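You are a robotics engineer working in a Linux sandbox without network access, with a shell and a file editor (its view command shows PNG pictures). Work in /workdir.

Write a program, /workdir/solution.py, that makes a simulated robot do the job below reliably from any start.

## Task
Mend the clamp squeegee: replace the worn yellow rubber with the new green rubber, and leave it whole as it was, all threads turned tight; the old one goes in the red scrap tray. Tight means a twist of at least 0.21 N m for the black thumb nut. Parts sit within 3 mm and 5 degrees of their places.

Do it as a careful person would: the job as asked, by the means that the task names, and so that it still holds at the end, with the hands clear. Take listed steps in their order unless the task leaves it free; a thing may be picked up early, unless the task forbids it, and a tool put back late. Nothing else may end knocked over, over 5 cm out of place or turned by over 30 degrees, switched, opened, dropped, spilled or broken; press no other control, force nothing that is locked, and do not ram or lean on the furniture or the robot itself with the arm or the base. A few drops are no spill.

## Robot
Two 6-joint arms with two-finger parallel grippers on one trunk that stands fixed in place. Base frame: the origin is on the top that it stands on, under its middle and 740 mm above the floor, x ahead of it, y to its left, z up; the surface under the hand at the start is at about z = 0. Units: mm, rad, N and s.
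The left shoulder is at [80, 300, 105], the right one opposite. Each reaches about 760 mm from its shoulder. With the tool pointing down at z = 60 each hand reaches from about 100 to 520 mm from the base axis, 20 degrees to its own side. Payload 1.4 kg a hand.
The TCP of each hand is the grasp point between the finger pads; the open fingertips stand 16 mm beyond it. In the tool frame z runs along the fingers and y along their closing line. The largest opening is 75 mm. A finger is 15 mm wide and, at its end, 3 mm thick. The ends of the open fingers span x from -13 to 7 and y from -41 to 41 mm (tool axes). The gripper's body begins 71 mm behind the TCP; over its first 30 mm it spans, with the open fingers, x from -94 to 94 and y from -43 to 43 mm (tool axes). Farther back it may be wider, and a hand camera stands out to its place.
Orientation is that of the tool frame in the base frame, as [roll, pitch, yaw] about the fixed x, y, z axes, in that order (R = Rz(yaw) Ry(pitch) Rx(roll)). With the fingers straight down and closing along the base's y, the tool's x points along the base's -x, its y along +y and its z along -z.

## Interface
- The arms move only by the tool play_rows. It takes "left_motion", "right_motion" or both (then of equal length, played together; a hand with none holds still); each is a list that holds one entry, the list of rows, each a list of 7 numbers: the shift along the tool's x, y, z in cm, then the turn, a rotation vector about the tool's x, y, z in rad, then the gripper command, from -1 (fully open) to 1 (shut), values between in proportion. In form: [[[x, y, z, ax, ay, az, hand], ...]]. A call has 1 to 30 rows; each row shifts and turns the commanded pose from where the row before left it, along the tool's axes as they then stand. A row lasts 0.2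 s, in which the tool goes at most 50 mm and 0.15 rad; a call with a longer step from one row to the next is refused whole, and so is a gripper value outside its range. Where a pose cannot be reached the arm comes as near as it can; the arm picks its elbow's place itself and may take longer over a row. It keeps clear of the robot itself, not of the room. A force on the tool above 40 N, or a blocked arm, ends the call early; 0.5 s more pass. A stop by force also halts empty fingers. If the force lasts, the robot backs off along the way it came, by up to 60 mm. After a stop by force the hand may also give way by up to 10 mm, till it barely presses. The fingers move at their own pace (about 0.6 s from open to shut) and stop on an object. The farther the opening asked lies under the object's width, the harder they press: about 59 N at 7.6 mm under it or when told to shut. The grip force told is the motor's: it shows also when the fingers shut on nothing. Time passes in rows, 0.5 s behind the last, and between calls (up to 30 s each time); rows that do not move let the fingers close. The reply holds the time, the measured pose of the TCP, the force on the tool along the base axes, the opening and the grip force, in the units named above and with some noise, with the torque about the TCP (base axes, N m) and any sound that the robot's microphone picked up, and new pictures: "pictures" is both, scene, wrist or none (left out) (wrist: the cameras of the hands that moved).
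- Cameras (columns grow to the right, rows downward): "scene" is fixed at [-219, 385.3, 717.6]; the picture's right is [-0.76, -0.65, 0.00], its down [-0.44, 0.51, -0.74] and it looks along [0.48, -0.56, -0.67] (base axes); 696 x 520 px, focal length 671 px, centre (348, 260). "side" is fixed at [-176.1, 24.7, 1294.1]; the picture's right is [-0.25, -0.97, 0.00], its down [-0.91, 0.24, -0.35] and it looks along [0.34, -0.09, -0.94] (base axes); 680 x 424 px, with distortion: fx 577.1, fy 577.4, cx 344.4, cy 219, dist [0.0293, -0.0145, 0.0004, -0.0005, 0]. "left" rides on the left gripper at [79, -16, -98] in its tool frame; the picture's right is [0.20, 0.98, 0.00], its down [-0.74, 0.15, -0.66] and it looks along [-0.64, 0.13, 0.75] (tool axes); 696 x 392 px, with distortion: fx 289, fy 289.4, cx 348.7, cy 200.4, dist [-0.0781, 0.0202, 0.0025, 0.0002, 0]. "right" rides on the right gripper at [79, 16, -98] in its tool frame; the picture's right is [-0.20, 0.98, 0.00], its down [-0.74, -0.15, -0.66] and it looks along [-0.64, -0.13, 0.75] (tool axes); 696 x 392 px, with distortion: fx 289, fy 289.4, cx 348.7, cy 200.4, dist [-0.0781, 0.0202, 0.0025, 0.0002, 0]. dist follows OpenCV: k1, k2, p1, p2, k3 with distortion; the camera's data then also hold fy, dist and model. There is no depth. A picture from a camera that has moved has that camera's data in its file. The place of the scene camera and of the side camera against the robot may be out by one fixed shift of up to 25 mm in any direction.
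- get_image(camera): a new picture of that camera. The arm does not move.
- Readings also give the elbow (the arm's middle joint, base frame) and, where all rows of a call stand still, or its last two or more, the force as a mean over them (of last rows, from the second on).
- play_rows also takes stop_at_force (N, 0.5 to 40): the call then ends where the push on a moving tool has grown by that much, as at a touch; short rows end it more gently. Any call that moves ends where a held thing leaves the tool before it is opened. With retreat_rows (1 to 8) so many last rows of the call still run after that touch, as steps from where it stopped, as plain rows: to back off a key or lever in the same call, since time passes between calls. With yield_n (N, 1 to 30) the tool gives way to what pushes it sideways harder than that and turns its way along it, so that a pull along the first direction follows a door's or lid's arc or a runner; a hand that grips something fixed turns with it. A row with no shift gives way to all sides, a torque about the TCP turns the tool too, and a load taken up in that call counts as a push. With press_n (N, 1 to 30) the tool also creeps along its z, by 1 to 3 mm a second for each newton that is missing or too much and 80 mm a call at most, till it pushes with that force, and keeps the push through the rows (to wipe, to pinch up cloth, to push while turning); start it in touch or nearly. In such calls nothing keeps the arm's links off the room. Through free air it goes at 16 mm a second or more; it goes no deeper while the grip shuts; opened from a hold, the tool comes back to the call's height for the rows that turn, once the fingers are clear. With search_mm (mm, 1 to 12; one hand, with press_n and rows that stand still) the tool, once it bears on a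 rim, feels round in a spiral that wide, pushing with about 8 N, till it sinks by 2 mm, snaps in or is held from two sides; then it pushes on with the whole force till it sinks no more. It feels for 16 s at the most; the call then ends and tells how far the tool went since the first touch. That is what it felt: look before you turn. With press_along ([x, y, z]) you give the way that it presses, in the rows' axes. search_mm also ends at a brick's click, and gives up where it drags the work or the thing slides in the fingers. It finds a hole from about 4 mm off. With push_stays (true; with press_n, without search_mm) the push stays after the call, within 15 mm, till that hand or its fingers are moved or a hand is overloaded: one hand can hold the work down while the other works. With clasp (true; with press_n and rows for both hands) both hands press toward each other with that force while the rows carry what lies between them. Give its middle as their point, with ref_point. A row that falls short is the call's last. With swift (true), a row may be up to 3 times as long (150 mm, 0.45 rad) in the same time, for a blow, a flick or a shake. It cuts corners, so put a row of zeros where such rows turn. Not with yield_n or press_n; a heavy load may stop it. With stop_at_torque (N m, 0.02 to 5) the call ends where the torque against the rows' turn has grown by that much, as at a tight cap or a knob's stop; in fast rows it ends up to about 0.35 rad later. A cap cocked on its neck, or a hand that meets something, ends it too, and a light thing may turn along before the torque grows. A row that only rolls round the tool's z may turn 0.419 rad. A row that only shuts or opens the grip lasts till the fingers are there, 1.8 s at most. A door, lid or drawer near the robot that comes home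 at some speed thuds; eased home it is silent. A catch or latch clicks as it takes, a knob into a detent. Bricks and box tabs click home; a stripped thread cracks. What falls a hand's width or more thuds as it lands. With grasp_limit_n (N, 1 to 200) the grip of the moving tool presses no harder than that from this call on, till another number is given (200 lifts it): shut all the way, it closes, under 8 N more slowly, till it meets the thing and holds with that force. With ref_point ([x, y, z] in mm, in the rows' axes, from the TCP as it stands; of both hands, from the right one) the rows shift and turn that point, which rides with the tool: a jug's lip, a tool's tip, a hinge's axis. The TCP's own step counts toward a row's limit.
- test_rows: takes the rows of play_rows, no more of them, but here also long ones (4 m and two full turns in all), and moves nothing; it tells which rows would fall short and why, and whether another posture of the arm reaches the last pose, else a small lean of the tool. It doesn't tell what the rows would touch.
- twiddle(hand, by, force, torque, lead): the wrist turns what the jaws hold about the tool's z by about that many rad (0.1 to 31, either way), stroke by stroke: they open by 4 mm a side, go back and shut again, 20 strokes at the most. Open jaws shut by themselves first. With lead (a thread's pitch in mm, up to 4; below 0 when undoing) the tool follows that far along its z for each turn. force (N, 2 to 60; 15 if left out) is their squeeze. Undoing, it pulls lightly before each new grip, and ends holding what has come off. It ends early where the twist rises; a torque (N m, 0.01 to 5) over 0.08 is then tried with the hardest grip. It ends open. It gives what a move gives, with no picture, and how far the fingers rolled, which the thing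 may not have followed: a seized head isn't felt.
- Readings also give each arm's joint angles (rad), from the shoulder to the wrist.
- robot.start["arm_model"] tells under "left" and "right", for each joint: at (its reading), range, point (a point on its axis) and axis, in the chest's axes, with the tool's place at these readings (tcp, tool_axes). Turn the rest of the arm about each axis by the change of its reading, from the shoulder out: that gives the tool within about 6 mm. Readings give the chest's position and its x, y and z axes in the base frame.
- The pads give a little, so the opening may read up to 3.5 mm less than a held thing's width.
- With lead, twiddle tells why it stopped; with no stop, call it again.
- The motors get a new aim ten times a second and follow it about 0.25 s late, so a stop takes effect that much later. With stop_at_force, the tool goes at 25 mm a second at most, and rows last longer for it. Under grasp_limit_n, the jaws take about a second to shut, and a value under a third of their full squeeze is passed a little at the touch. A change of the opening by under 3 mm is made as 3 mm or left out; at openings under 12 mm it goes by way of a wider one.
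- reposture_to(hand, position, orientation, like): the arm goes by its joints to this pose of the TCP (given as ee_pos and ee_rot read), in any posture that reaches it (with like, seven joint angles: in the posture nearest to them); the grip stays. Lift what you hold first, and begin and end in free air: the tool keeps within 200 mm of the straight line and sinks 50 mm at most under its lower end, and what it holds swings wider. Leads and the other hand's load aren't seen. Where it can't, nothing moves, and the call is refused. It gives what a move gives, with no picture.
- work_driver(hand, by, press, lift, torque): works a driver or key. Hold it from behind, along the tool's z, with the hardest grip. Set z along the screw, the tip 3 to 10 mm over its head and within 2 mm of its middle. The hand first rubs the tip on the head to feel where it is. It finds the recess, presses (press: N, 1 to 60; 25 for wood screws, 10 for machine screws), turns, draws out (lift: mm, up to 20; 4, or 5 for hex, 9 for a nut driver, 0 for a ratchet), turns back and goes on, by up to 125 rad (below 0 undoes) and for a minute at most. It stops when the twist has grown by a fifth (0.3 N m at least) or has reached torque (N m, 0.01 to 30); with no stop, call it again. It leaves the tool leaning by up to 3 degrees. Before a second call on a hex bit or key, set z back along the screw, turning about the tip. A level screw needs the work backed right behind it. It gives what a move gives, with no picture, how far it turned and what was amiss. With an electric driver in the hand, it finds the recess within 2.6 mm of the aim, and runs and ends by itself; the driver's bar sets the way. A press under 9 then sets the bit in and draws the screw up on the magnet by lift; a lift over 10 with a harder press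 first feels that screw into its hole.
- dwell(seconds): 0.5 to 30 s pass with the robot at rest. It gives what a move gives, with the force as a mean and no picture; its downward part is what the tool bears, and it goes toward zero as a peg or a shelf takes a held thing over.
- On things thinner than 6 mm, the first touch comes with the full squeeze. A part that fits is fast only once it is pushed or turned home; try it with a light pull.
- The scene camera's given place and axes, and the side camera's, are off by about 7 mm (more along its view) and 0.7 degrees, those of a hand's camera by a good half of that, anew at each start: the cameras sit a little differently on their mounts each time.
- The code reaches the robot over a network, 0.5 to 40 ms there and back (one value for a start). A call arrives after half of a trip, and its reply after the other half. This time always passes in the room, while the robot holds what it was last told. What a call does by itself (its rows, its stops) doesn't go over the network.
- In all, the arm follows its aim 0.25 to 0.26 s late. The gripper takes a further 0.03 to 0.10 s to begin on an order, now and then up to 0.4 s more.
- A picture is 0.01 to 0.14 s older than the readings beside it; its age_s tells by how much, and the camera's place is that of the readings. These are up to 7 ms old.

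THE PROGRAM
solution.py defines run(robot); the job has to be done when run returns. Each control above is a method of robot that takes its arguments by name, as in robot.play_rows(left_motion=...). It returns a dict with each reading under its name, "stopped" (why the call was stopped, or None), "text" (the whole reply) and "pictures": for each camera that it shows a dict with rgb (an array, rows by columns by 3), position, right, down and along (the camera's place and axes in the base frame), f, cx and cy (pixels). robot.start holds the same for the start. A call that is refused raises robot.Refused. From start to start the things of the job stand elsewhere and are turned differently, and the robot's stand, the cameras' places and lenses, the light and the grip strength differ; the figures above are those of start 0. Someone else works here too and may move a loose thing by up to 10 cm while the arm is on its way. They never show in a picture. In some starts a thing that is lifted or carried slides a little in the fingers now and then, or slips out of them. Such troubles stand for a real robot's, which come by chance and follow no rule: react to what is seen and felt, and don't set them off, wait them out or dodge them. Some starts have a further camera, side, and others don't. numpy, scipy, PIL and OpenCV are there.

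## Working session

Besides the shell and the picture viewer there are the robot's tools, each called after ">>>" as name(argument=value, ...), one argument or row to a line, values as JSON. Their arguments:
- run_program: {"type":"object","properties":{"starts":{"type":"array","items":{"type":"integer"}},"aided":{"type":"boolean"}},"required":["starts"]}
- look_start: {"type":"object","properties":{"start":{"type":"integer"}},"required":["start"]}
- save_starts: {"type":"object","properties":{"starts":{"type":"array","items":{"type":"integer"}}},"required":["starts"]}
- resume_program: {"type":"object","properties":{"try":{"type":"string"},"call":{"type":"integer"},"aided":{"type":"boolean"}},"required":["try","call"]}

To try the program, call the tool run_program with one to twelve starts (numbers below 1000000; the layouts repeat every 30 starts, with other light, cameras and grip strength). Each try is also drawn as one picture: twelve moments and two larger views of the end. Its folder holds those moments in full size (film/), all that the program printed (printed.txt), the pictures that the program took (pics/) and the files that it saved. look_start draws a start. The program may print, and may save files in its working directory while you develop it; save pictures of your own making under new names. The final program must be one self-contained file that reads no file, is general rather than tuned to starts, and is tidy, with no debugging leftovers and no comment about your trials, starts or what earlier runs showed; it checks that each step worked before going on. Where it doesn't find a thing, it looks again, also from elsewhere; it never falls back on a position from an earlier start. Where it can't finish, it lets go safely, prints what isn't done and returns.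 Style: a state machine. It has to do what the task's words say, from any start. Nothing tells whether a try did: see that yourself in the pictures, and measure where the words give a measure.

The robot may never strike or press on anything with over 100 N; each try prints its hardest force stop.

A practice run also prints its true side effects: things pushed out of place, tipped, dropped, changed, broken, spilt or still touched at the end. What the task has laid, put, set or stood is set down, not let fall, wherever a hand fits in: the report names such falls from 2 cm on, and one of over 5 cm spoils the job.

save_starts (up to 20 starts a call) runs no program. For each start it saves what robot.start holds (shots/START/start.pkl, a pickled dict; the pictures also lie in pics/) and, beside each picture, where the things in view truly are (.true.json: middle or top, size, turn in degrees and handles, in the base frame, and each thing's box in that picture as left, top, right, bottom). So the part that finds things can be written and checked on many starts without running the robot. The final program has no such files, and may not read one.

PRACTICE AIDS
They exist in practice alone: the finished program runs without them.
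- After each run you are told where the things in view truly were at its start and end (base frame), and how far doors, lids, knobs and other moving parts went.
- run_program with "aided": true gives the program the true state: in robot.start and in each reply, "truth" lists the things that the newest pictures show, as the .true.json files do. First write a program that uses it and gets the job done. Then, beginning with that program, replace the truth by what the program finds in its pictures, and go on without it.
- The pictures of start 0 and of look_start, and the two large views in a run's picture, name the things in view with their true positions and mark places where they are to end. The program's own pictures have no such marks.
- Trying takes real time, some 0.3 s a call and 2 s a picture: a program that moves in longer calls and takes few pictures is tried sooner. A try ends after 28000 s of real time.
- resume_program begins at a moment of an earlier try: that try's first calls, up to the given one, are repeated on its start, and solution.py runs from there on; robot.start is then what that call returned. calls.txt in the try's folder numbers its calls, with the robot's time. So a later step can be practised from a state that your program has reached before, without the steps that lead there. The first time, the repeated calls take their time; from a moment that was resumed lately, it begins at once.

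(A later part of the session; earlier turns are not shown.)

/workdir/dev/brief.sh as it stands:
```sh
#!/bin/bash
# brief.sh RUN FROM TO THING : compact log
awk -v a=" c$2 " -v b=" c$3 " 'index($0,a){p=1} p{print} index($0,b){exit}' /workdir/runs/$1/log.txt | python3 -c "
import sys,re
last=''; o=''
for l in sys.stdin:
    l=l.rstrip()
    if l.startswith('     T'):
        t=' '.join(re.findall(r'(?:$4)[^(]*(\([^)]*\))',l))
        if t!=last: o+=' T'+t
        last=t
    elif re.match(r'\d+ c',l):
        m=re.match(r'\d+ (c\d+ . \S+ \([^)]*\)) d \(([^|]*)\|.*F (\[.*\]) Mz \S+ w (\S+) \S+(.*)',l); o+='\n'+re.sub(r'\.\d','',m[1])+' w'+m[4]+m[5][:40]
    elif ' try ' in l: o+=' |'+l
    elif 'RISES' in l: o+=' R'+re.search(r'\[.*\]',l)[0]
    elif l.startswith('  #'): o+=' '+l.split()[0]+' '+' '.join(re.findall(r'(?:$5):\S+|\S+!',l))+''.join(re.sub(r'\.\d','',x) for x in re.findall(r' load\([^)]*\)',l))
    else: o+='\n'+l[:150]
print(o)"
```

```bash
cd /workdir/dev && ./brief.sh 036_start137 540 590 'blac|red' 'n0|T' | grep -v TEXT | cut -c1-250; echo; ./brief.sh 036_start138 485 545 'blac|red' 'n0|T' | grep -v TEXT | cut -c1-250
```

```text
c485 r shove/travel (32 42 80 | -0 -0 90) w0.0 #129 n0:0.91 T(-70 13 17 y18 t0) (37 9 31 y-34 t66) (-19 -270 20 y90 t0)
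c486 r shove/align (30 43 37 | 0 0 90) w0.0 #130 n0:1.00
c488 r pick/shove (31 -110 36 | 0 -0 89) w0.0
c489 r pick/shove (32 -102 79 | 0 -0 89) w0.0
Setback (start the right nut): the right nut had to be pushed out of the groove
===== RECOVER call 489
c490 r empty_hand/open_and_rise (32 -102 80 | -0 -0 89) w40.0
c491 r empty_hand/open_and_rise (31 -104 80 | -0 -0 89) w40.0
===== START_RIGHT_NUT call 491
c493 r find/travel (-19 -132 125 | -0 0 7) w75.0 #131 T:0.93 n0:0.00! T(-70 13 17 y18 t0) (59 -197 23 y187 t90) (-19 -270 20 y90 t0) |  try lead n0:0.93 [0.93] m3.70 (66.4 -195.0 22.8 | 0.0 90.0 -162.9)
c496 r find/travel (-21 -195 125 | -0 0 35) w75.0 #132 T:0.95 n0:0.15! |  try lead n0:0.96 [0.93 1.  ] m4.08 (66.5 -196.8 23.3 | -0.0 90.1 -170.7) |  #133 try n0:0.96 [0.93 1.  ] m4.08 (66.5 -196.8 23.3 | -0.0 90.1 -170.7)
c513 r pick/travel (42 -200 80 | 0 -20 9) w43.0 #134 T:0.97 n0:1.00
c514 r pick/align (43 -199 51 | 0 -20 9) w43.0 #135 T:0.97 n0:1.00
c515 r pick/align (49 -199 29 | -0 -19 8) w43.0 #136 T:0.91 n0:0.94
c516 r fetch/pick (49 -200 30 | 0 -20 7) w29.6 #137 T:0.14 n0:0.97 load(67 -196 23 | -0 90 -172) T(-70 13 17 y18 t0) (60 -196 23 y185 t89) (-15 -273 21 y96 t1)
c538 r carry/lift (49 -197 55 | 0 -19 8) w29.4 #138 T:0.00! old:0.00! n0:0.93 load(65 -193 47 | -1 89 -172) T(-70 13 17 y18 t0) (58 -194 47 y186 t89) (-14 -272 43 y97 t0)
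c540 r carry2/carry (-62 -47 86 | -2 34 139) w29.4 #139 H:0.10! T:0.00 n0:0.99 load(-63 -46 69 | 3 35 -38) T(-70 13 17 y18 t0) (-60 -50 74 y-78 t35) (20 -33 143 y224 t53) |  try lead old:0.58 [0.58] m1.57 (54.7 21.8 50.3 | -4.1 84.7 -83.2)
c541 r park/set_down (-69 -45 50 | -0 35 142) w30.8
c542 r park/set_down (-68 -46 49 | -0 36 143) w30.8 #140 T:0.00 bar:0.07! n0:0.89 load(-70 -48 32 | 0 34 -36) T(-82 24 19 y-2 t31) (-66 -51 36 y268 t32) (33 -37 72 y235 t23)
c543 r park/set_down (-68 -47 50 | -0 37 143) w30.6 #141 T:0.00 bar:0.18! n0:0.92 load(-69 -48 32 | 0 33 -36) T(-82 23 19 y-2 t31) (-66 -51 36 y266 t32) (33 -37 72 y235 t23)
Setback (start the right nut): the right nut does not come to rest
===== RECOVER call 543
c546 r carry2/carry (-95 -61 64 | 2 30 98) w29.8 #142 bar:0.00! n0:0.75 load(-99 -59 44 | -2 41 -82) T(-87 22 17 y-5 t0) (-98 -63 46 y218 t40) (-13 -125 61 y193 t10) |  try lead old:0.88 [0.88] m4.91 (-23.8 -109.7 47.7 | -6.8 -9.7 9.9) |  #143 try ol
c560 r carry2/carry (-109 -76 73 | 3 30 128) w29.4 #144 old:0.00! n0:0.86 n1:0.00! load(-113 -77 53 | -3 42 -54) T(-87 22 17 y-5 t0) (-110 -80 55 y243 t42) (-6 -96 55 y221 t4) |  try lead old:0.95 [0.95] m5.88 (-24.2 -85.1 42.6 | 1.9 -5.5 37.0) |  #1
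c561 r park/set_down (-106 -77 47 | 0 33 127) w30.0
c562 r park/set_down (-106 -77 44 | 0 35 127) w30.6 #146 H:0.22! old:0.12! n0:0.91 load(-107 -79 24 | 0 37 -52) T(-87 22 17 y-5 t0) (-104 -84 28 y243 t36) (-2 -96 57 y221 t18)
c563 r park/set_down (-105 -78 42 | 0 35 127) w30.8 #147 H:0.20! old:0.13! n0:0.94 load(-107 -80 22 | 0 37 -53) T(-87 22 17 y-5 t0) (-103 -85 26 y240 t36) (-1 -97 54 y222 t19)
c564 r empty_hand/open_and_rise (-105 -81 44 | -1 37 126) w30.4
c565 r empty_hand/open_and_rise (-106 -84 43 | 0 38 127) w46.2
c566 r empty_hand/open_and_rise (-110 -85 77 | 2 37 128) w46.2
===== START_RIGHT_NUT call 566
c568 r find/travel (-19 -0 125 | 0 0 32) w75.0 #148 T:0.00! old:0.00! n1:0.00! T(-87 22 17 y-5 t0) (-118 -91 17 y241 t0) (-24 -113 43 y214 t26)
c570 r find/travel (-20 -274 123 | -0 -0 -23) w75.0 #149 H:0.30! T:0.00! old:0.00! |  try lead T:0.23 [0.23] m0.21 (26.9 -95.3 9.0 | -0.0 -0.0 -153.6)
c571 r find/travel (-69 -188 131 | 0 -0 0) w75.0 #150 T:0.00! old:0.03! n0:0.22! |  try lead T:0.32 [0.45 0.19] m0.29 (92.7 -141.1 9.2 | -0.0 0.0 -64.2)
c572 r find/travel (-118 -58 140 | 0 0 91) w75.0 #151 old:0.00! bar:0.00! n0:0.41 |  try lead T:0.29 [0.34 0.22 0.32] m0.20 (-18.0 -110.7 9.1 | 0.0 -0.0 -145.7)
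c573 r find/travel (-43 0 124 | 0 -0 28) w75.0 #152 T:0.00! old:0.02! n1:0.00! |  try lead T:0.22 [0.07 0.58 0.  ] m0.10 (16.4 -109.4 8.7 | -0.0 -0.0 -145.9)
c574 r find/travel (-110 59 135 | -0 0 57) w75.0 #153 old:0.02! n1:0.00! |  try lead T:0.26 [0.   0.09 0.7 ] m0.14 (6.9 -124.1 9.4 | 0.0 0.0 -148.2)
c575 r withdraw/travel (81 -170 120 | -1 1 3) w75.0
c576 l find/travel (-78 207 126 | -0 -0 -63) w75.0 #154  |  try lead T:0.38 [0.06 0.7 ] m0.24 (6.9 -124.4 9.4 | 0.0 0.0 -148.5)
c577 l find/travel (-57 240 124 | 0 -0 -11) w75.0 #155 n1:0.00! |  try lead T:0.70 [0.7] m0.61 (0.9 -111.3 8.5 | -0.0 -0.0 -146.0)
c578 l find/travel (-40 309 120 | -0 -0 -68) w75.0 #156  |  try lead T:0.00 [] m0.00 (0.9 -111.3 8.5 | -0.0 -0.0 -146.0)
c580 l withdraw/travel (81 425 114 | 0 1 -0) w75.0
c581 r find/travel (-24 -84 125 | 0 0 20) w75.0 #157 T:0.00! old:0.01! n0:0.00 |  try lead old:0.92 [0.92] m5.84 (-40.0 -100.4 29.3 | 0.3 -25.8 30.4)
c584 r find/travel (-39 -100 125 | -0 -0 57) w75.0 #158 T:0.00! old:0.02! bar:0.12! n0:0.23! |  try lead old:0.81 [0.63 0.98] m4.53 (-40.5 -100.1 32.9 | 1.8 -26.2 30.6) |  #159 try old:0.81 [0.63 0.98] m4.53 (-40.5 -100.1 32.9 | 1.8 -26.2 30.6)
c586 r find/travel (-19 -0 124 | -0 0 32) w75.0 #160 T:0.00! n1:0.00! |  try lead bar:0.48 [0.48] m1.22 (0.0 -1.6 26.4 | 0.4 -0.5 -0.1)
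c587 r find/travel (-46 -1 124 | 0 0 28) w75.0 #161 T:0.00! n0:0.00 n1:0.00! |  try lead bar:0.47 [0.52 0.43] m1.17 (0.4 -1.3 25.9 | 0.4 -0.9 -0.1)
c588 r find/travel (-111 60 135 | 0 0 57) w75.0 #162 n1:0.00! |  try lead bar:0.45 [0.59 0.36 0.39] m0.81 (24.5 39.7 29.6 | -0.7 40.7 -1.0)
c589 r find/travel (-119 -60 139 | -0 -0 91) w75.0 #163 bar:0.00! n0:0.33! |  try lead bar:0.50 [0.45 0.47 0.58] m1.00 (30.3 59.5 28.5 | -5.2 23.1 -5.1)
c590 r find/travel (-70 -191 129 | -0 0 -0) w75.0 #164 T:0.00! n0:0.17! n1:0.00! |  try lead bar:0.50 [0.28 0.58 0.64] m1.00 (30.1 59.1 29.2 | -5.7 24.4 -6.4)
c591 r withdraw/travel (81 -165 121 | -0 1 3) w75.0
c592 l find/travel (-77 210 125 | -0 -0 -63) w75.0 #165  |  try lead bar:0.44 [0.45 0.55 0.31] m0.63 (32.4 57.6 26.6 | -5.9 23.3 -6.6)
c593 l find/travel (-58 240 124 | 0 -0 -11) w75.0 #166 n1:0.00!
c595 l withdraw/travel (79 426 114 | 0 1 -0) w75.0
c596 r find/travel (-104 -83 125 | 0 -0 29) w75.0 #167 T:0.00! bar:0.00! n0:0.17! |  try lead n0:0.85 [0.85] m3.54 (-95.5 10.4 39.2 | 3.5 142.9 61.7)
c599 r find/travel (-95 11 124 | 0 -0 88) w75.0 #168 n1:0.08! |  try lead n0:0.93 [0.93] m1.42 (-118.3 -90.8 9.5 | -0.1 -0.0 2.5)
c600 r find/travel (-93 9 124 | -0 -0 8) w75.0 #169 T:0.01! n0:0.10! n1:0.00! |  try lead n0:0.96 [0.93 1.  ] m2.32 (-118.4 -90.8 10.1 | 0.1 -0.0 3.7) |  #170 try n0:0.96 [0.93 1.  ] m2.32 (-118.4 -90.8 10.1 | 0.1 -0.0 3.7)
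c602 r find/travel (-71 13 126 | 0 0 44) w75.0 #171 n1:0.00! |  try lead n1:1.00 [1.] m5.45 (-86.6 22.8 8.9 | -0.0 0.0 -0.8)
c605 r find/travel (-87 22 125 | 0 -0 88) w75.0 #172 n1:0.13! |  try lead n1:1.00 [1. 1.] m5.45 (-86.8 22.7 9.4 | -0.2 0.1 -1.8) |  #173 try n1:1.00 [1. 1.] m5.45 (-86.8 22.7 9.4 | -0.2 0.1 -1.8)
c620 r pick/travel (-121 -93 81 | -0 -0 12) w43.0 #174 T:0.00! old:0.04! n0:0.93
c621 r pick/align (-120 -90 51 | -0 -0 12) w43.0 #175 T:0.00! old:0.00! bar:0.27! n0:0.92
c622 r pick/align (-124 -94 36 | -0 1 12) w42.8
Setback (start the right nut): the right nut is hemmed in
===== RECOVER call 622
c623 r empty_hand/open_and_rise (-123 -93 75 | -0 0 12) w43.0
===== START_RIGHT_NUT call 623
c625 r find/travel (-19 -272 124 | 0 -0 -24) w75.0 #176 H:0.29! T:0.00! T(-87 22 17 y-5 t0) (-122 -93 17 y240 t0) (-24 -112 43 y214 t26) |  try lead T:0.59 [0.59] m1.17 (93.7 -142.0 9.2 | -0.0 0.0 -64.7)
c628 r find/travel (-19 -141 125 | 0 -0 44) w75.0 #177 T:0.00! old:0.15! bar:0.20! n0:0.00! |  try lead T:0.37 [0.59 0.16] m0.39 (93.2 -142.4 9.2 | -0.0 -0.0 -64.6)
c629 r find/travel (-21 -142 125 | 0 0 -36) w75.0 #178 T:0.00! old:0.10! bar:0.00! |  try lead T:0.26 [0.59 0.14 0.05] m0.15 (93.3 -142.6 9.2 | -0.0 -0.0 -64.8)
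c630 r find/travel (-71 -191 130 | -0 0 0) w75.0 #179 T:0.00! old:0.14! n0:0.04 |  try lead T:0.23 [0.29 0.08 0.33] m0.11 (95.4 -144.0 9.2 | -0.0 -0.0 -64.6)
c631 r find/travel (-119 -59 139 | 0 0 91) w75.0 #180 old:0.00! bar:0.00! n0:0.00! |  try lead T:0.18 [0.   0.08 0.45] m0.07 (9.0 -80.9 8.9 | -0.0 -0.0 -152.6)
c632 r find/travel (-44 1 125 | 0 -0 28) w75.0 #181 T:0.00! old:0.14! |  try lead T:0.16 [0.07 0.41 0.  ] m0.08 (8.4 -81.4 8.8 | 0.0 -0.0 -151.8)
c633 r find/travel (-110 59 134 | 0 0 57) w75.0 #182 old:0.00! |  try lead T:0.29 [0.   0.18 0.7 ] m0.17 (24.5 -149.8 9.0 | -0.0 0.0 -148.1)
c634 r withdraw/travel (81 -169 121 | -0 1 3) w75.0
c635 l find/travel (-73 208 125 | -0 0 -62) w75.0 #183  |  try lead T:0.43 [0.19 0.67] m0.30 (24.0 -150.0 9.0 | -0.0 0.0 -148.4)
c636 l find/travel (-57 240 124 | 0 -0 -11) w75.0 #184  |  try lead T:0.70 [0.7] m0.63 (32.7 -158.4 9.1 | -0.0 0.0 -146.5)
c637 l find/travel (-40 310 120 | 0 0 -68) w75.0 #185  |  try lead T:0.00 [] m0.00 (32.8 -158.4 9.1 | -0.0 0.0 -146.5)
c639 l withdraw/travel (80 425 114 | 0 1 -0) w75.0
c640 r find/travel (-41 -100 124 | 0 -0 17) w75.0 #186 T:0.00! old:0.12! |  try lead old:0.93 [0.93] m5.57 (-45.5 -100.7 28.5 | -1.1 -27.1 33.9)
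c643 r find/travel (-45 -101 126 | 0 0 58) w75.0 #187 T:0.00! old:0.16! bar:0.17! n0:0.00! |  try lead old:0.90 [0.87 0.94] m5.17 (-45.8 -101.5 29.9 | 0.3 -26.7 34.1) |  #188 try old:0.90 [0.87 0.94] m5.17 (-45.8 -101.5 29.9 | 0.3 -26.7 34.1)
c645 r find/travel (-20 -1 124 | -0 0 33) w75.0 #189 T:0.00! |  try lead bar:0.52 [0.52] m1.44 (0.4 -1.2 26.2 | 0.6 -0.6 0.2)
c646 r find/travel (-45 0 125 | -0 -0 28) w75.0 #190 T:0.00! |  try lead bar:0.46 [0.49 0.42] m1.13 (1.0 -0.5 25.3 | 0.4 -1.2 0.1)
c647 r find/travel (-109 60 135 | 0 0 57) w75.0 #191  |  try lead bar:0.50 [0.22 0.8  0.46] m1.02 (24.4 47.6 29.8 | -0.7 41.0 -0.8)
c648 r find/travel (-120 -60 141 | -0 -0 91) w75.0 #192 bar:0.00! n0:0.00! |  try lead bar:0.49 [0.52 0.53 0.42] m1.01 (29.3 54.4 29.6 | -7.6 23.9 -7.4)
c649 r find/travel (-69 -190 128 | -0 0 -0) w75.0 #193 T:0.00! n0:0.08 |  try lead bar:0.43 [0.29 0.67 0.33] m0.78 (30.8 63.8 28.5 | -6.9 24.7 -7.7)
c650 r withdraw/travel (81 -164 121 | -0 1 4) w75.0
c651 l find/travel (-75 210 125 | -0 0 -63) w75.0 #194  |  try lead bar:0.45 [0.36 0.67 0.33] m0.67 (33.5 54.9 25.3 | -7.6 23.4 -8.3)
c652 l find/travel (-59 241 124 | 0 -0 -11) w75.0 #195 
c654 l withdraw/travel (80 427 114 | 0 2 -0) w75.0
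c655 r find/travel (-110 -90 126 | 0 -0 29) w75.0 #196 T:0.00! bar:0.12! n0:0.00! |  try lead n0:0.95 [0.95] m3.05 (-122.0 -93.1 10.0 | 0.1 -0.1 0.3)
c658 r find/travel (-111 -93 124 | 0 0 69) w75.0 #197 T:0.00! n0:0.00! |  try lead n0:0.91 [0.95 0.88] m2.85 (-122.1 -93.2 9.9 | -0.0 -0.0 -2.6) |  #198 try n0:0.91 [0.95 0.88] m2.85 (-122.1 -93.2 9.9 | -0.0 -0.0 -2.6)
c675 r pick/travel (-125 -93 79 | 0 -0 5) w43.0 #199 T:0.00! n0:0.98
c676 r pick/align (-124 -93 51 | -0 0 7) w43.0 #200 T:0.00! n0:0.91
c677 r pick/align (-125 -93 35 | 0 0 8) w42.8
Setback (start the right nut): the right nut is hemmed in
===== RECOVER call 677
c678 r empty_hand/open_and_rise (-125 -93 76 | 0 0 8) w43.0
===== START_RIGHT_NUT call 678
c680 r find/travel (-20 -273 125 | -0 -0 -24) w75.0 #201 H:0.28! T:0.00! |  try lead T:0.29 [0.29] m0.32 (26.4 -96.1 8.9 | -0.0 -0.0 -153.9)
c681 r find/travel (-70 -189 130 | 0 -0 0) w75.0 #202 T:0.00! new:0.00! n0:0.09 |  try lead T:0.38 [0.46 0.31] m0.38 (91.1 -142.8 9.2 | -0.0 0.0 -64.5)
c682 r find/travel (-119 -60 140 | -0 0 91) w75.0 #203 bar:0.00! n0:0.87 |  try lead T:0.45 [0.58 0.32] m0.36 (93.3 -142.1 9.2 | -0.0 -0.0 -64.7)
c683 r find/travel (-46 0 124 | 0 -0 28) w75.0 #204 T:0.00! |  try lead T:0.18 [0.08 0.45 0.  ] m0.08 (8.6 -80.8 8.9 | 0.0 -0.0 -151.5)
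c684 r find/travel (-111 60 134 | 0 -0 57) w75.0 #205  |  try lead T:0.21 [0.   0.   0.63] m0.09 (0.8 -108.3 8.9 | -0.0 -0.0 -146.0)
c685 r withdraw/travel (82 -171 121 | -0 2 3) w75.0
c686 l find/travel (-75 209 124 | -0 0 -63) w75.0 #206  |  try lead T:0.26 [0.46 0.06] m0.10 (-9.0 -105.6 9.4 | 0.0 0.0 -146.1)
c687 l find/travel (-58 240 124 | 0 -0 -11) w75.0 #207  |  try lead T:0.52 [0.52] m0.32 (0.6 -108.2 8.9 | -0.0 -0.0 -146.0)
c688 l find/travel (-39 309 119 | 0 -0 -69) w75.0 #208  |  try lead T:0.00 [] m0.00 (0.6 -108.2 8.9 | -0.0 -0.0 -146.0)
c706 l withdraw/travel (80 425 114 | 0 1 -0) w75.0
c707 r pick/travel (-124 -88 80 | 0 0 -44) w34.0 #209 T:0.00 n0:1.00
c708 r pick/align (-124 -91 50 | -0 0 -44) w34.0 #210 T:0.00 new:0.30! bar:0.00! n0:0.98
c709 r pick/align (-124 -90 44 | 1 0 -43) w33.6
Setback (start the right nut): the right nut is hemmed in
===== RECOVER call 709
c710 r empty_hand/open_and_rise (-129 -94 45 | -0 0 -43) w49.2
c711 r empty_hand/open_and_rise (-128 -94 72 | -0 0 -43) w49.6
c712 r empty_hand/open_and_rise (-128 -94 79 | -0 0 -43) w49.6
===== START_RIGHT_NUT call 712
c714 r find/travel (-20 -273 124 | 0 0 -24) w74.8 #211 T:0.00! T(-87 22 17 y-5 t0) (-122 -93 17 y240 t0) (-23 -112 43 y214 t26) |  try lead T:0.31 [0.31] m0.40 (24.3 -97.5 9.0 | -0.0 0.0 -154.3)
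c715 r find/travel (-69 -189 131 | -0 -0 0) w74.8 #212 T:0.00! new:0.00! n0:0.09 |  try lead T:0.38 [0.42 0.35] m0.39 (91.3 -143.6 9.2 | -0.0 0.0 -65.0)
c716 r find/travel (-120 -60 139 | 0 -0 91) w74.8 #213 new:0.11! bar:0.00! n0:0.36 |  try lead T:0.46 [0.57 0.35] m0.37 (92.5 -143.1 9.2 | -0.0 0.0 -65.1)
c717 r find/travel (-43 1 124 | 0 -0 28) w74.8 #214 T:0.00! |  try lead T:0.15 [0.13 0.33 0.  ] m0.08 (-26.5 -95.0 9.0 | 0.0 -0.0 -145.4)
c718 r find/travel (-111 61 135 | 0 0 57) w74.8 #215  |  try lead T:0.19 [0.   0.   0.56] m0.07 (-0.6 -106.7 9.4 | 0.0 0.0 -146.4)
c719 r withdraw/travel (81 -173 121 | -1 1 3) w74.8
c720 l find/travel (-76 208 125 | -0 0 -63) w75.0 #216  |  try lead T:0.26 [0.   0.52] m0.13 (-1.2 -108.8 8.7 | 0.0 -0.0 -151.6)
c721 l find/travel (-57 240 124 | 0 -0 -11) w75.0 #217  |  try lead T:0.74 [0.74] m0.63 (0.3 -108.1 9.4 | -0.0 0.0 -146.2)
c722 l find/travel (-39 310 120 | -0 -0 -68) w75.0 #218  |  try lead T:0.00 [] m0.00 (0.3 -108.1 9.4 | -0.0 0.0 -146.2)
c724 l withdraw/travel (81 425 113 | 0 1 -0) w75.0
c725 r find/travel (-111 -92 126 | 0 -0 29) w74.8 #219 T:0.00! bar:0.00! n0:0.95
c740 r pick/travel (-125 -95 79 | -0 -0 20) w42.8 #220 T:0.00! bar:0.15! n0:0.95
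c741 r pick/align (-124 -95 51 | -0 0 20) w42.8 #221 T:0.00! bar:0.00! n0:0.93
c742 r pick/align (-125 -94 30 | -0 0 20) w42.8 #222 T:0.00! old:0.22! n0:0.94
c743 r pick_to_fit/pick (-124 -94 30 | -0 0 20) w26.4 #223 T:0.00! old:0.25! n0:0.97 load(-120 -93 10 | 0 0 -0) T(-87 22 17 y-5 t0) (-121 -94 17 y240 t0) (-23 -112 43 y214 t26)
c744 r carry/lift (-123 -94 37 | -0 -0 20) w26.4 #224 T:0.00! n0:0.92 load(-119 -92 17 | 0 -0 -1) T(-87 22 17 y-5 t0) (-120 -93 24 y240 t1) (-23 -112 43 y214 t26)
c745 r carry2/carry (-9 -65 74 | -0 2 22) w26.4 #225 T:0.06! old:0.05! n0:0.65 load(-8 -63 54 | -0 2 1) T(-87 22 17 y-5 t0) (-9 -63 61 y243 t2) (-25 -109 45 y201 t21)
c746 r start_nut (-5 -71 72 | 1 0 116) w26.4
c747 r start_nut/align (-3 -69 71 | 0 0 116) w26.4 #226 old:0.09! new:0.00! bar:0.00! n0:0.80 load(-5 -68 52 | 1 1 94) T(-87 22 17 y-5 t0) (-6 -67 58 y-24 t1) (-18 -104 48 y206 t16)
< truncated lines 139-226 >
...0 1 3) w74.8
c860 l find/travel (-76 209 125 | -0 -0 -63) w75.0 #298 T:0.26! |  try lead n1:0.63 [0.56 0.7 ] m0.83 (22.6 -75.6 60.3 | 0.1 114.4 -176.9)
c861 l find/travel (-58 241 124 | 0 -0 -11) w75.0 #299 T:0.00 n0:0.09 n1:0.24! |  try lead n1:0.50 [0.5] m0.28 (-81.8 83.3 44.3 | 0.0 89.9 114.1)
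c862 l find/travel (-40 310 119 | -0 -0 -68) w75.0 #300 T:0.41 |  try lead n1:0.52 [0.52] m0.24 (-82.8 82.9 44.3 | 0.0 89.8 114.9)
c879 l withdraw/travel (80 425 115 | 0 1 -0) w75.0
c880 r pick/travel (-124 71 80 | 0 0 60) w42.8 #301 T:0.44 bar:0.08! n0:0.82
c881 r pick/align (-122 71 68 | 0 0 60) w42.8 #302 T:0.39 bar:0.00! n0:0.78
c882 r pick/align (-123 71 46 | 0 0 60) w42.8 #303 T:0.62 bar:0.00! n0:0.60 T(-79 71 17 y184 t180) (-121 77 32 y-78 t10) (-116 36 33 y253 t10)
c883 r pick/align (-123 70 45 | 0 1 60) w42.8 #304 T:0.56 bar:0.00! n0:0.60 T(-79 71 17 y184 t180) (-121 77 32 y-78 t9) (-116 36 33 y253 t9)
c884 r pick/align (-123 70 45 | 0 0 60) w42.8 #305 T:0.57 bar:0.00! n0:0.65 T(-79 71 17 y184 t180) (-121 78 32 y-78 t10) (-116 36 33 y253 t10)
c885 r pick/align (-123 70 46 | 0 0 60) w42.8 #306 T:0.55 bar:0.00! n0:0.63 T(-79 71 17 y184 t180) (-121 78 32 y-78 t9) (-116 36 33 y252 t9)
c886 r pick/align (-122 70 45 | 0 1 60) w42.8 #307 T:0.57 bar:0.00! n0:0.61 T(-79 71 17 y184 t180) (-121 78 32 y-79 t9) (-116 37 33 y252 t9)
c887 r fetch/pick (-123 70 45 | 0 1 60) w27.2 #308 T:0.47 bar:0.00! n0:0.75 load(-119 74 26 | 0 9 -177) T(-79 71 17 y184 t180) (-121 78 32 y-78 t9) (-116 37 33 y252 t9)
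c889 r carry/lift (-122 71 59 | 0 0 60) w27.2 #309 T:0.14 bar:0.00! n0:1.00 load(-118 74 39 | 1 9 -177) T(-79 71 17 y184 t180) (-120 79 45 y-78 t9) (-116 39 33 y251 t9)
c890 r carry2/carry (-74 -104 49 | 0 5 18) w27.2 #310 T:0.00! bar:0.21! n0:1.00 load(-63 -102 29 | 3 7 141) T(-79 71 17 y184 t180) (-66 -99 37 y241 t8) (-116 39 33 y251 t9) |  try lead bar:0.48 [0.48] m0.58 (24.1 -88.4 36.6 | 5.3 43.2 12.2) |  try le
c891 r park/set_down (-74 -104 35 | 0 4 19) w27.2
c892 r park/set_down (-74 -104 30 | -0 4 19) w27.2 #311 T:0.00! old:0.21! n0:1.00 load(-69 -106 9 | 4 6 141) T(-79 71 17 y184 t180) (-72 -103 18 y241 t8) (-116 39 33 y251 t9)
c893 r set_down/release (-74 -106 27 | -0 4 18) w43.2
c894 r release/travel (-73 -106 80 | 0 -0 18) w43.2 #312 T:0.00! n0:1.00 T(-79 71 17 y184 t180) (-72 -104 17 y241 t0) (-116 39 33 y251 t9)
c903 r pick/travel (-73 -108 78 | 0 0 24) w43.2 #313 T:0.00! old:0.21! n0:1.00
c904 r pick/align (-73 -106 50 | -0 -0 24) w43.2 #314 T:0.00! old:0.24! n0:1.00
c905 r pick/align (-73 -107 27 | -0 0 24) w43.2 #315 T:0.00! old:0.24! n0:1.00
c906 r pick_to_fit/pick (-74 -107 28 | -0 0 24) w26.8 #316 T:0.00! old:0.22! n0:1.00 load(-70 -106 9 | 0 -0 141)
c907 r carry/lift (-73 -107 36 | -0 -0 24) w26.8 #317 T:0.00! old:0.24! n0:1.00 load(-69 -106 17 | 0 -0 140) T(-79 71 17 y184 t180) (-70 -103 25 y241 t0) (-116 39 33 y251 t9)
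c908 r carry2/carry (-13 -73 75 | -1 3 23) w26.8 #318 T:0.27! bar:0.19! n0:0.98 load(-11 -71 55 | 3 -0 139) T(-79 71 17 y184 t180) (-12 -70 63 y239 t4) (-115 32 33 y254 t9)
c909 r start_nut (10 -56 71 | -2 -1 117) w26.8
c910 r start_nut/align (6 -60 69 | -1 -0 117) w26.8 #319 T:0.08 n0:1.00 load(5 -56 49 | 0 1 -126) T(-79 71 17 y184 t180) (6 -56 58 y-27 t1) (-115 32 33 y254 t9)
c911 r start_nut/align (4 -63 68 | -0 -0 117) w26.8 #320 T:0.13 n0:0.95 load(2 -59 49 | -0 0 -126) T(-79 71 17 y184 t180) (3 -58 58 y-27 t1) (-115 32 33 y254 t9)
c912 r start_nut/align (3 -63 68 | -0 -0 117) w26.8 #321 T:0.12 n0:0.96 load(2 -60 49 | 0 0 -126) T(-79 71 17 y184 t180) (2 -59 58 y-27 t1) (-115 32 33 y254 t9)
c913 r start_nut/align (2 -64 69 | -0 -0 117) w26.8 #322 T:0.13 n0:0.99 load(0 -60 50 | 0 0 -126) T(-79 71 17 y184 t180) (1 -60 59 y-27 t0) (-115 32 33 y254 t9)
c914 r start_nut (3 -64 62 | -0 -0 117) w26.8
c915 r start_nut/turn_nut (-25 -74 70 | -1 4 20) w0.0 STOP stopped in row 9 (right hand): the
Setback (start the right nut): the right arm stopped in row 9 (right hand): the held thing left the tool; the commanded pose is now the measured one
===== RECOVER call 915
c916 r empty_hand/open_and_rise (-22 -77 69 | -2 4 20) w39.8
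c917 r empty_hand/open_and_rise (-18 -75 78 | -2 3 20) w40.0
===== START_RIGHT_NUT call 917
c919 r find/travel (-109 39 125 | 0 0 55) w75.0 #323 T:0.21 n0:0.00! T(-79 71 17 y184 t180) (0 -60 52 y-55 t0) (-118 36 32 y253 t9) |  try lead T:0.75 [0.75] m2.88 (-110.7 41.9 9.6 | 0.0 -0.0 -102.7)
c922 r find/travel (-110 42 125 | 0 -0 96) w75.0 #324 T:0.52 |  try lead T:0.70 [0.7 0.7] m2.54 (-109.9 42.0 9.6 | 0.1 -0.0 -101.1)
c923 r find/travel (-108 41 125 | -0 -0 15) w75.0 #325 T:0.70 n0:0.00! |  try lead T:0.60 [0.7  0.7  0.39] m1.54 (-109.4 41.9 9.6 | 0.1 -0.0 -101.0)
c924 r find/travel (-111 60 135 | 0 0 57) w75.0 #326 T:0.44 bar:0.19! n0:0.00! |  try lead T:0.67 [0.54 0.7  0.78] m1.79 (-111.9 39.3 9.7 | 0.0 -0.0 -103.4)
c927 r find/travel (-110 39 125 | 0 0 96) w75.0 #327 T:0.51 |  try lead T:0.65 [0.7  0.78 0.47] m1.57 (-112.2 38.8 9.8 | 0.0 0.0 -103.9)
c928 r find/travel (-110 37 124 | -0 -0 15) w75.0 #328 T:0.70 n0:0.00! |  try lead T:0.67 [0.85 0.46 0.7 ] m1.62 (-112.4 39.1 9.9 | 0.0 0.0 -104.0) |  #329 try T:0.67 [0.85 0.46 0.7 ] m1.62 (-112.4 39.1 9.9 | 0.0 0.0 -104.0)
c930 r find/travel (-19 -2 125 | 0 0 33) w75.0 #330 T:0.09! n0:0.00! |  try lead bar:0.69 [0.69] m1.34 (23.6 6.7 29.5 | -1.3 86.3 -2.0)
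c933 r find/travel (-21 6 124 | 0 -0 72) w75.0 #331 T:0.47 new:0.10! n0:0.00 |  try lead bar:0.42 [0.63 0.22] m0.52 (19.9 7.9 36.1 | 2.5 79.7 2.3)
c934 r find/travel (-19 5 124 | -0 0 -8) w75.0 #332 T:0.00 n0:0.00! |  try lead bar:0.42 [0.67 0.29 0.3 ] m0.44 (17.1 49.5 45.6 | -8.8 45.3 -9.8)
c935 r find/travel (-45 0 124 | -0 -0 28) w75.0 #333 T:0.20! n0:0.00! |  try lead bar:0.46 [0.5  0.43 0.45] m0.55 (27.1 -19.4 29.0 | -0.3 37.1 -0.2)
c936 r find/travel (-109 60 134 | 0 -0 57) w75.0 #334 T:0.73 bar:0.17! n0:0.00! |  try lead bar:0.43 [0.43 0.45 0.41] m0.40 (24.8 -19.9 32.0 | -0.0 38.6 -0.2)
c937 r find/travel (-120 -60 140 | -0 0 91) w75.0 #335 T:0.60 n0:0.25! |  try lead bar:0.49 [0.7  0.4  0.36] m0.79 (27.1 46.9 34.4 | -1.8 25.3 -2.2)
c938 r find/travel (-69 -189 129 | -0 0 0) w75.0 #336 T:0.00 bar:0.23! n0:0.39 |  try lead bar:0.45 [0.26 0.62 0.46] m0.56 (22.2 -5.8 33.1 | 2.5 42.8 2.8)
c939 r withdraw/travel (80 -167 121 | -0 1 3) w75.0
c940 l find/travel (-80 211 123 | -0 0 -63) w75.0 #337 T:0.23! |  try lead bar:0.42 [0.45 0.44 0.37] m0.46 (28.1 9.5 26.9 | 2.4 39.9 2.5)
c941 l find/travel (-59 240 124 | 0 -0 -11) w75.0 #338 T:0.00 n1:0.22! |  try lead bar:0.53 [0.7  0.19 0.7 ] m0.51 (34.3 -15.4 47.4 | 2.9 21.1 3.3)
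c942 l find/travel (-39 310 120 | 0 -0 -69) w75.0 #339 T:0.49 |  try lead bar:0.43 [0.43 0.39 0.46] m0.30 (26.7 34.0 29.9 | 4.4 41.3 5.8)
c944 l withdraw/travel (81 425 114 | 0 1 -0) w75.0
c945 r find/travel (-87 22 125 | 0 -0 48) w75.0 #340 T:0.66 n0:0.00! |  try lead n1:0.94 [0.94] m3.28 (2.6 -62.1 42.3 | -0.0 -0.1 -0.0)
c948 r find/travel (-18 -64 125 | -0 0 62) w75.0 #341 T:0.70 n0:0.08! |  try lead n1:0.97 [0.93 1.  ] m4.85 (0.5 -61.7 44.4 | -0.0 -0.0 0.5) |  #342 try n1:0.97 [0.93 1.  ] m4.85 (0.5 -61.7 44.4 | -0.0 -0.0 0.5)
Setback (start the right nut): the right nut is nowhere to be seen
===== RECOVER call 956
c957 r empty_hand/open_and_rise (-18 -63 126 | -0 -0 62) w75.0
===== START_RIGHT_NUT call 957
c959 r find/travel (-21 -0 124 | -0 0 33) w75.0 #343 T:0.19! n0:0.00! |  try lead bar:0.75 [0.75] m1.95 (34.1 6.3 29.5 | 1.1 -85.9 -0.7)
c962 r find/travel (-21 6 124 | 0 0 71) w75.0 #344 T:0.51 new:0.11! n0:0.01! |  try lead bar:0.46 [0.45 0.46] m0.70 (21.6 43.3 48.3 | -0.0 58.1 -17.6)
c963 r find/travel (-19 5 124 | -0 0 -8) w75.0 #345 T:0.00 n0:0.00! |  try lead bar:0.46 [0.61 0.33 0.45] m0.63 (21.2 -12.1 35.1 | 4.4 73.3 4.4)
c964 r find/travel (-45 -0 125 | 0 -0 28) w75.0 #346 T:0.24! n0:0.00! |  try lead bar:0.48 [0.53 0.5  0.41] m0.70 (26.8 -7.9 28.9 | -0.4 37.2 -0.4)
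c965 r find/travel (-110 60 134 | 0 0 57) w75.0 #347 T:0.80 bar:0.20! n0:0.00! |  try lead bar:0.44 [0.29 0.53 0.49] m0.47 (23.8 49.6 55.8 | 2.1 45.4 -16.7)
c966 r find/travel (-119 -61 140 | -0 -0 91) w75.0 #348 T:0.59 n0:0.22! |  try lead bar:0.56 [0.52 0.51 0.64] m0.95 (23.1 50.2 57.4 | 4.3 44.9 -14.5)
c969 r find/travel (-20 49 124 | -0 0 78) w75.0 #349 T:0.85 |  try lead bar:0.53 [0.51 0.64 0.44] m0.87 (24.7 49.7 56.1 | 3.9 43.4 -15.0)
c970 r find/travel (-21 51 124 | 0 0 -2) w75.0 #350 T:0.00 n0:0.04! |  try lead bar:0.48 [0.6  0.46 0.39] m0.75 (6.8 -0.0 21.6 | -0.1 -21.1 -0.1)
c971 r find/travel (-70 -190 131 | 0 -0 -0) w75.0 #351 T:0.00 n0:0.35 |  try lead bar:0.47 [0.48 0.44 0.49] m0.60 (27.9 58.0 53.1 | 3.0 45.7 -15.6)
c972 r withdraw/travel (82 -168 119 | -0 2 3) w75.0
c973 l find/travel (-76 209 125 | -0 0 -63) w75.0 #352 T:0.22! |  try lead bar:0.42 [0.44 0.43 0.4 ] m0.43 (28.4 -14.1 26.3 | -1.0 38.2 -1.0)
c974 l find/travel (-58 240 125 | 0 -0 -11) w75.0 #353 T:0.00 |  try lead bar:0.29 [0.27 0.29 0.3 ] m0.25 (0.4 -0.3 27.5 | 0.2 -0.6 -0.1)
c975 l find/travel (-38 308 120 | 0 -0 -68) w75.0 #354 T:0.43 |  try lead bar:0.41 [0.38 0.38 0.47] m0.27 (27.2 -2.8 26.3 | -1.8 48.7 -0.8)
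c977 l withdraw/travel (80 425 114 | 0 2 -0) w75.0
c978 r find/travel (-24 -74 125 | -0 -0 22) w75.0 #355 T:0.34 n0:0.00! |  try lead n0:0.57 [0.57] m0.44 (-40.2 -56.1 32.5 | -7.4 141.0 171.8)
c981 r find/travel (-41 -55 125 | 0 -0 68) w75.0 #356 T:0.78 n0:0.12! |  try lead n0:0.50 [0.5 0.5] m0.31 (-17.8 -72.7 51.7 | 5.9 -1.5 136.8)
c982 r find/travel (-39 -57 124 | -0 -0 -12) w75.0 #357 T:0.00 n0:0.00! |  try lead n0:0.39 [0.5  0.3  0.38] m0.18 (30.2 -62.7 51.6 | 0.0 90.0 146.1)
c983 r find/travel (-44 -0 124 | -0 0 28) w75.0 #358 T:0.15! bar:0.27! n0:0.00! |  try lead n0:0.40 [0.5  0.35 0.34] m0.20 (47.1 24.4 52.5 | 0.0 89.9 -170.0)
c984 r find/travel (-121 -59 140 | 0 -0 92) w75.0 #359 T:0.52 n0:0.17! |  try lead n0:0.38 [0.45 0.41 0.26] m0.27 (6.2 -28.4 51.3 | 0.0 89.9 -1.9)
c985 r find/travel (-70 -191 129 | 0 0 -0) w75.0 #360 T:0.00 n0:0.35 |  try lead n0:0.35 [0.44 0.37 0.23] m0.25 (5.6 -28.5 51.4 | -0.0 89.8 2.0)
c986 r find/travel (-109 59 133 | -0 0 57) w75.0 #361 T:0.84 n0:0.00! |  try lead n0:0.49 [0.5  0.46 0.51] m0.26 (-41.7 -51.3 9.8 | 0.0 0.1 1.0)
c987 r withdraw/travel (79 -172 119 | -1 2 3) w75.0
c988 l find/travel (-76 209 124 | -0 0 -63) w75.0 #362 T:0.19! bar:0.25! |  try lead n0:0.50 [0.55 0.45] m0.19 (-41.8 -78.1 29.3 | upside 157)
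c989 l find/travel (-58 240 125 | 0 -0 -11) w75.0 #363 T:0.00 |  try lead n0:0.51 [0.36 0.55 0.62] m0.35 (19.1 -16.4 45.9 | -13.1 45.0 -44.4)
c990 l find/travel (-39 310 120 | 0 -0 -68) w75.0 #364 T:0.42 |  try lead n0:0.61 [0.55 0.68] m0.41 (18.8 -18.2 45.5 | -15.4 48.6 -42.2) |  #365 try n0:0.61 [0.55 0.68] m0.41 (18.8 -18.2 45.5 | -15.4 48.6 -42.2)
c1007 l withdraw/travel (79 425 114 | -0 2 -0) w75.0
c1008 r pick/travel (21 -18 83 | 0 0 -24) w43.0 #366 T:0.00 n0:0.00!
Setback (start the right nut): the right nut is not where it was
===== RECOVER call 1008
c1009 r empty_hand/open_and_rise (22 -17 82 | 0 0 -24) w43.0
===== START_RIGHT_NUT call 1009
c1011 r find/travel (-19 -18 126 | -0 -0 28) w75.0 #367 T:0.11! n0:0.00! |  try lead n0:0.55 [0.55] m0.62 (13.6 -21.1 41.9 | 0.4 44.1 -0.8)
c1014 r find/travel (-20 -21 124 | 0 0 69) w75.0 #368 T:0.50 n0:0.00! |  try lead n0:0.88 [0.88] m0.92 (-217.4 385.0 14.7 | -8.8 34.2 129.7)
c1015 r find/travel (-20 -22 124 | 0 0 -11) w75.0 #369 T:0.52 n0:0.00! |  try lead n0:0.83 [0.83] m0.54 (-218.0 386.3 14.2 | -8.0 36.4 129.4)
c1016 r find/travel (-45 0 125 | 0 0 28) w75.0 #370 T:0.09! n0:0.00 |  try lead n0:0.83 [0.83] m0.54 (-218.3 386.1 14.1 | -7.5 36.6 129.1)
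c1017 r find/travel (-120 -61 140 | 0 -0 91) w75.0 #371 T:0.46 n0:0.28! |  try lead n0:0.42 [0.51 0.35 0.39] m0.27 (15.2 -28.8 39.5 | -6.6 36.7 9.7)
c1018 r find/travel (-110 59 135 | -0 0 57) w75.0 #372 T:0.81 n0:0.33 |  try lead n0:0.37 [0.31 0.41 0.4 ] m0.32 (-107.7 -6.0 55.8 | -0.0 89.8 -108.1)
c1019 r find/travel (-70 -191 128 | -0 0 0) w75.0 #373 T:0.00 n0:0.37 |  try lead n0:0.40 [0.38 0.42] m0.29 (117.4 -149.8 15.5 | 1.6 39.4 57.7)
c1020 r withdraw/travel (81 -166 122 | -0 1 3) w75.0
c1021 l find/travel (-76 209 124 | -0 0 -63) w75.0 #374 T:0.21! bar:0.30! n0:0.56 |  try lead n0:0.41 [0.41] m0.17 (117.4 -149.3 15.0 | 1.5 38.3 58.0)
c1022 l find/travel (-58 240 125 | 0 -0 -11) w75.0 #375 T:0.00 n0:0.61 |  try lead n0:0.35 [0.25 0.47 0.33] m0.17 (16.8 56.6 42.6 | 5.1 34.8 53.8)
c1023 l find/travel (-39 309 120 | 0 -0 -68) w75.0 #376 T:0.50 |  try lead n0:0.51 [0.51] m0.25 (-83.9 83.5 45.4 | -0.0 89.8 104.6)
Setback (start the right nut): the right nut is nowhere to be seen
===== RECOVER call 1039
c1040 l empty_hand/open_and_rise (-39 309 121 | 0 -0 -69) w75.0
===== START_RIGHT_NUT call 1040
c1042 l withdraw/travel (81 425 115 | 0 1 0) w75.0
c1043 r find/travel (-20 1 125 | 0 -0 33) w75.0 #377 T:0.07! n0:0.15! |  try lead bar:0.70 [0.7] m1.09 (12.7 13.2 43.2 | -1.6 17.0 -1.8)
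c1046 r find/travel (-22 11 123 | 0 0 74) w75.0 #378 T:0.52 new:0.05! n0:0.00! |  try lead bar:0.50 [0.29 0.71] m0.82 (12.6 -36.8 54.6 | -5.5 86.2 -5.9)
c1047 r find/travel (-18 12 124 | 0 -0 -6) w75.0 #379 T:0.00 n0:0.00 |  try lead bar:0.41 [0.43 0.38 0.41] m0.61 (1.0 -0.6 26.5 | 0.1 -1.0 0.0)
c1048 r find/travel (-44 0 125 | 0 -0 29) w75.0 #380 T:0.15! n0:0.14 |  try lead bar:0.39 [0.39 0.41 0.36] m0.52 (1.0 -0.5 26.4 | -0.0 -0.9 -0.0)
c1049 r find/travel (-109 60 135 | 0 0 57) w75.0 #381 T:0.73 n0:0.32 |  try lead bar:0.36 [0.42 0.35 0.32] m0.47 (1.2 -0.4 26.3 | -0.3 -0.9 -0.1)
c1050 r find/travel (-118 -60 141 | -0 -0 91) w75.0 #382 T:0.45 n0:0.29! |  try lead bar:0.43 [0.36 0.33 0.6 ] m0.68 (1.0 -0.4 26.4 | -0.3 -0.7 -0.2)
c1051 r find/travel (-70 -191 129 | -0 0 -0) w75.0 #383 T:0.00 n0:0.42 |  try lead bar:0.42 [0.33 0.58 0.36] m0.72 (1.1 -0.4 26.5 | -0.4 -1.0 -0.4)
c1052 r withdraw/travel (81 -167 121 | -0 1 3) w75.0
c1053 l find/travel (-77 209 123 | -0 -0 -63) w75.0 #384 T:0.25! n0:0.59 |  try lead bar:0.41 [0.6  0.35 0.29] m0.62 (0.1 -0.4 27.8 | 0.1 -1.0 -0.0)
c1054 l find/travel (-58 241 125 | 0 -0 -11) w75.0 #385 T:0.00 n0:0.65 |  try lead bar:0.41 [0.54 0.38 0.31] m0.33 (3.1 18.3 52.1 | -17.7 45.7 -21.7)
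c1055 l find/travel (-40 310 120 | -0 -0 -68) w75.0 #386 T:0.48 |  try lead bar:0.29 [0.35 0.31 0.2 ] m0.19 (-1.7 2.1 33.2 | -2.5 1.5 -0.3)
c1072 l withdraw/travel (80 424 115 | 0 1 -0) w75.0
c1073 r pick/travel (29 -21 85 | -0 17 -23) w43.0 #387 T:0.00 n0:0.00!
Setback (start the right nut): the right nut is not where it was
===== GIVE_UP call 1073
c1074 r empty_hand/open_and_rise (30 -24 83 | -0 17 -23) w43.0
c1075 r give_up/open_and_rise (31 -24 83 | -0 17 -23) w43.0
c1076 r withdraw/travel (84 -172 121 | -0 1 3) w43.0
c1077 l give_up/open_and_rise (79 424 114 | 0 2 -0) w75.0
Not done: start the right nut; start the left nut; tighten the left nut; tighten the right nut; check the mended squeegee
END FAILED {'REMOVE_BAR': 1, 'FIT_BAR': 4, 'START_RIGHT_NUT': 13}
```

```bash
cd /workdir/dev && python - <<'E'
s=open('brief.sh').read()
old=s[s.index('awk -v a'):s.index('/workdir/runs/$1')]
s=s.replace(old,'''awk -v a=$2 -v b=$3 '$1 ~ /^[0-9]+$/ && $2 ~ /^c[0-9]+$/ {n=substr($2,2)+0} n>b{exit} n>=a{print}' ''')
open('brief.sh','w').write(s)
E
cd /workdir/runs; grep -H "left the tool; the commanded" */printed.txt | sed -E 's#/printed.txt:c[0-9]+ Setback##; s/: the (right|left) arm.*//' | awk '{$1="";print}' | sort | uniq -c; ls -d 0[2-3]*_start* | wc -l; grep -l "left the tool; the commanded" */printed.txt | tr '\n' ' '
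```

```text
      1 
      6  (lay the worn rubber in the scrap tray)
      3  (lift off the clamp bar)
      4  (put the clamp bar back)
     14  (put the new rubber on the studs)
      1  (start the right nut)
      1  c301 r tighten_nut/turn_nut (19.1 67.5 57.8 | 2.7 -4.2 23.2) d (3.5 20.7 1.1 | 5.0 0.0 81.2) F [-0.4 0.1 0.4] Mz -0.04 w 0.0 39.3 STOP stopped in row 7 (right hand): the held thing left the tool; the commanded pose is now the measured one
      1  c305 r tighten_nut/turn_nut (17.5 64.6 55.4 | 1.3 -4.1 14.8) d (5.4 18.1 -1.1 | 4.2 -1.0 73.0) F [-0.4 0. 0.5] Mz -0.02 w 5.8 0.0 STOP stopped in row 7 (right hand): the held thing left the tool; the commanded pose is now the measured one
      1  c320 r tighten_nut/turn_nut (16.4 59.3 56.4 | 0.6 -3.9 -0.5) d (8.3 13.9 -0.1 | 3.7 -1.5 57.9) F [2.3 0.6 0.1] Mz 0.06 w 11.6 2.0 STOP stopped in row 8 (right hand): the held thing left the tool; the commanded pose is now the measured one
      1  c335 r tighten_nut/turn_nut (15.2 49.0 55.5 | -2.0 -2.9 -39.8) d (16.4 7.4 -0.9 | 1.4 -3.2 18.7) F [-0.3 -1. -0.1] Mz 0.0 w 11.1 0.1 STOP stopped in row 10 (right hand): the held thing left the tool; the commanded pose is now the measured one
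100
010_start3/printed.txt 020_start14/printed.txt 020_start16/printed.txt 020_start17/printed.txt 020_start41/printed.txt 022_start17/printed.txt 023_start36/printed.txt 024_start63/printed.txt 027_start72/printed.txt 027_start73/printed.txt 027_start75/printed.txt 027_start90/printed.txt 027_start91/printed.txt 027_start92/printed.txt 028_start102/printed.txt 028_start104/printed.txt 028_start96/printed.txt 028_start98/printed.txt 030_start108/printed.txt 030_start124/printed.txt 032_start132/printed.txt 032_start135/printed.txt 036_start136/printed.txt 036_start138/printed.txt 036_start139/printed.txt 036_start151/printed.txt 
```

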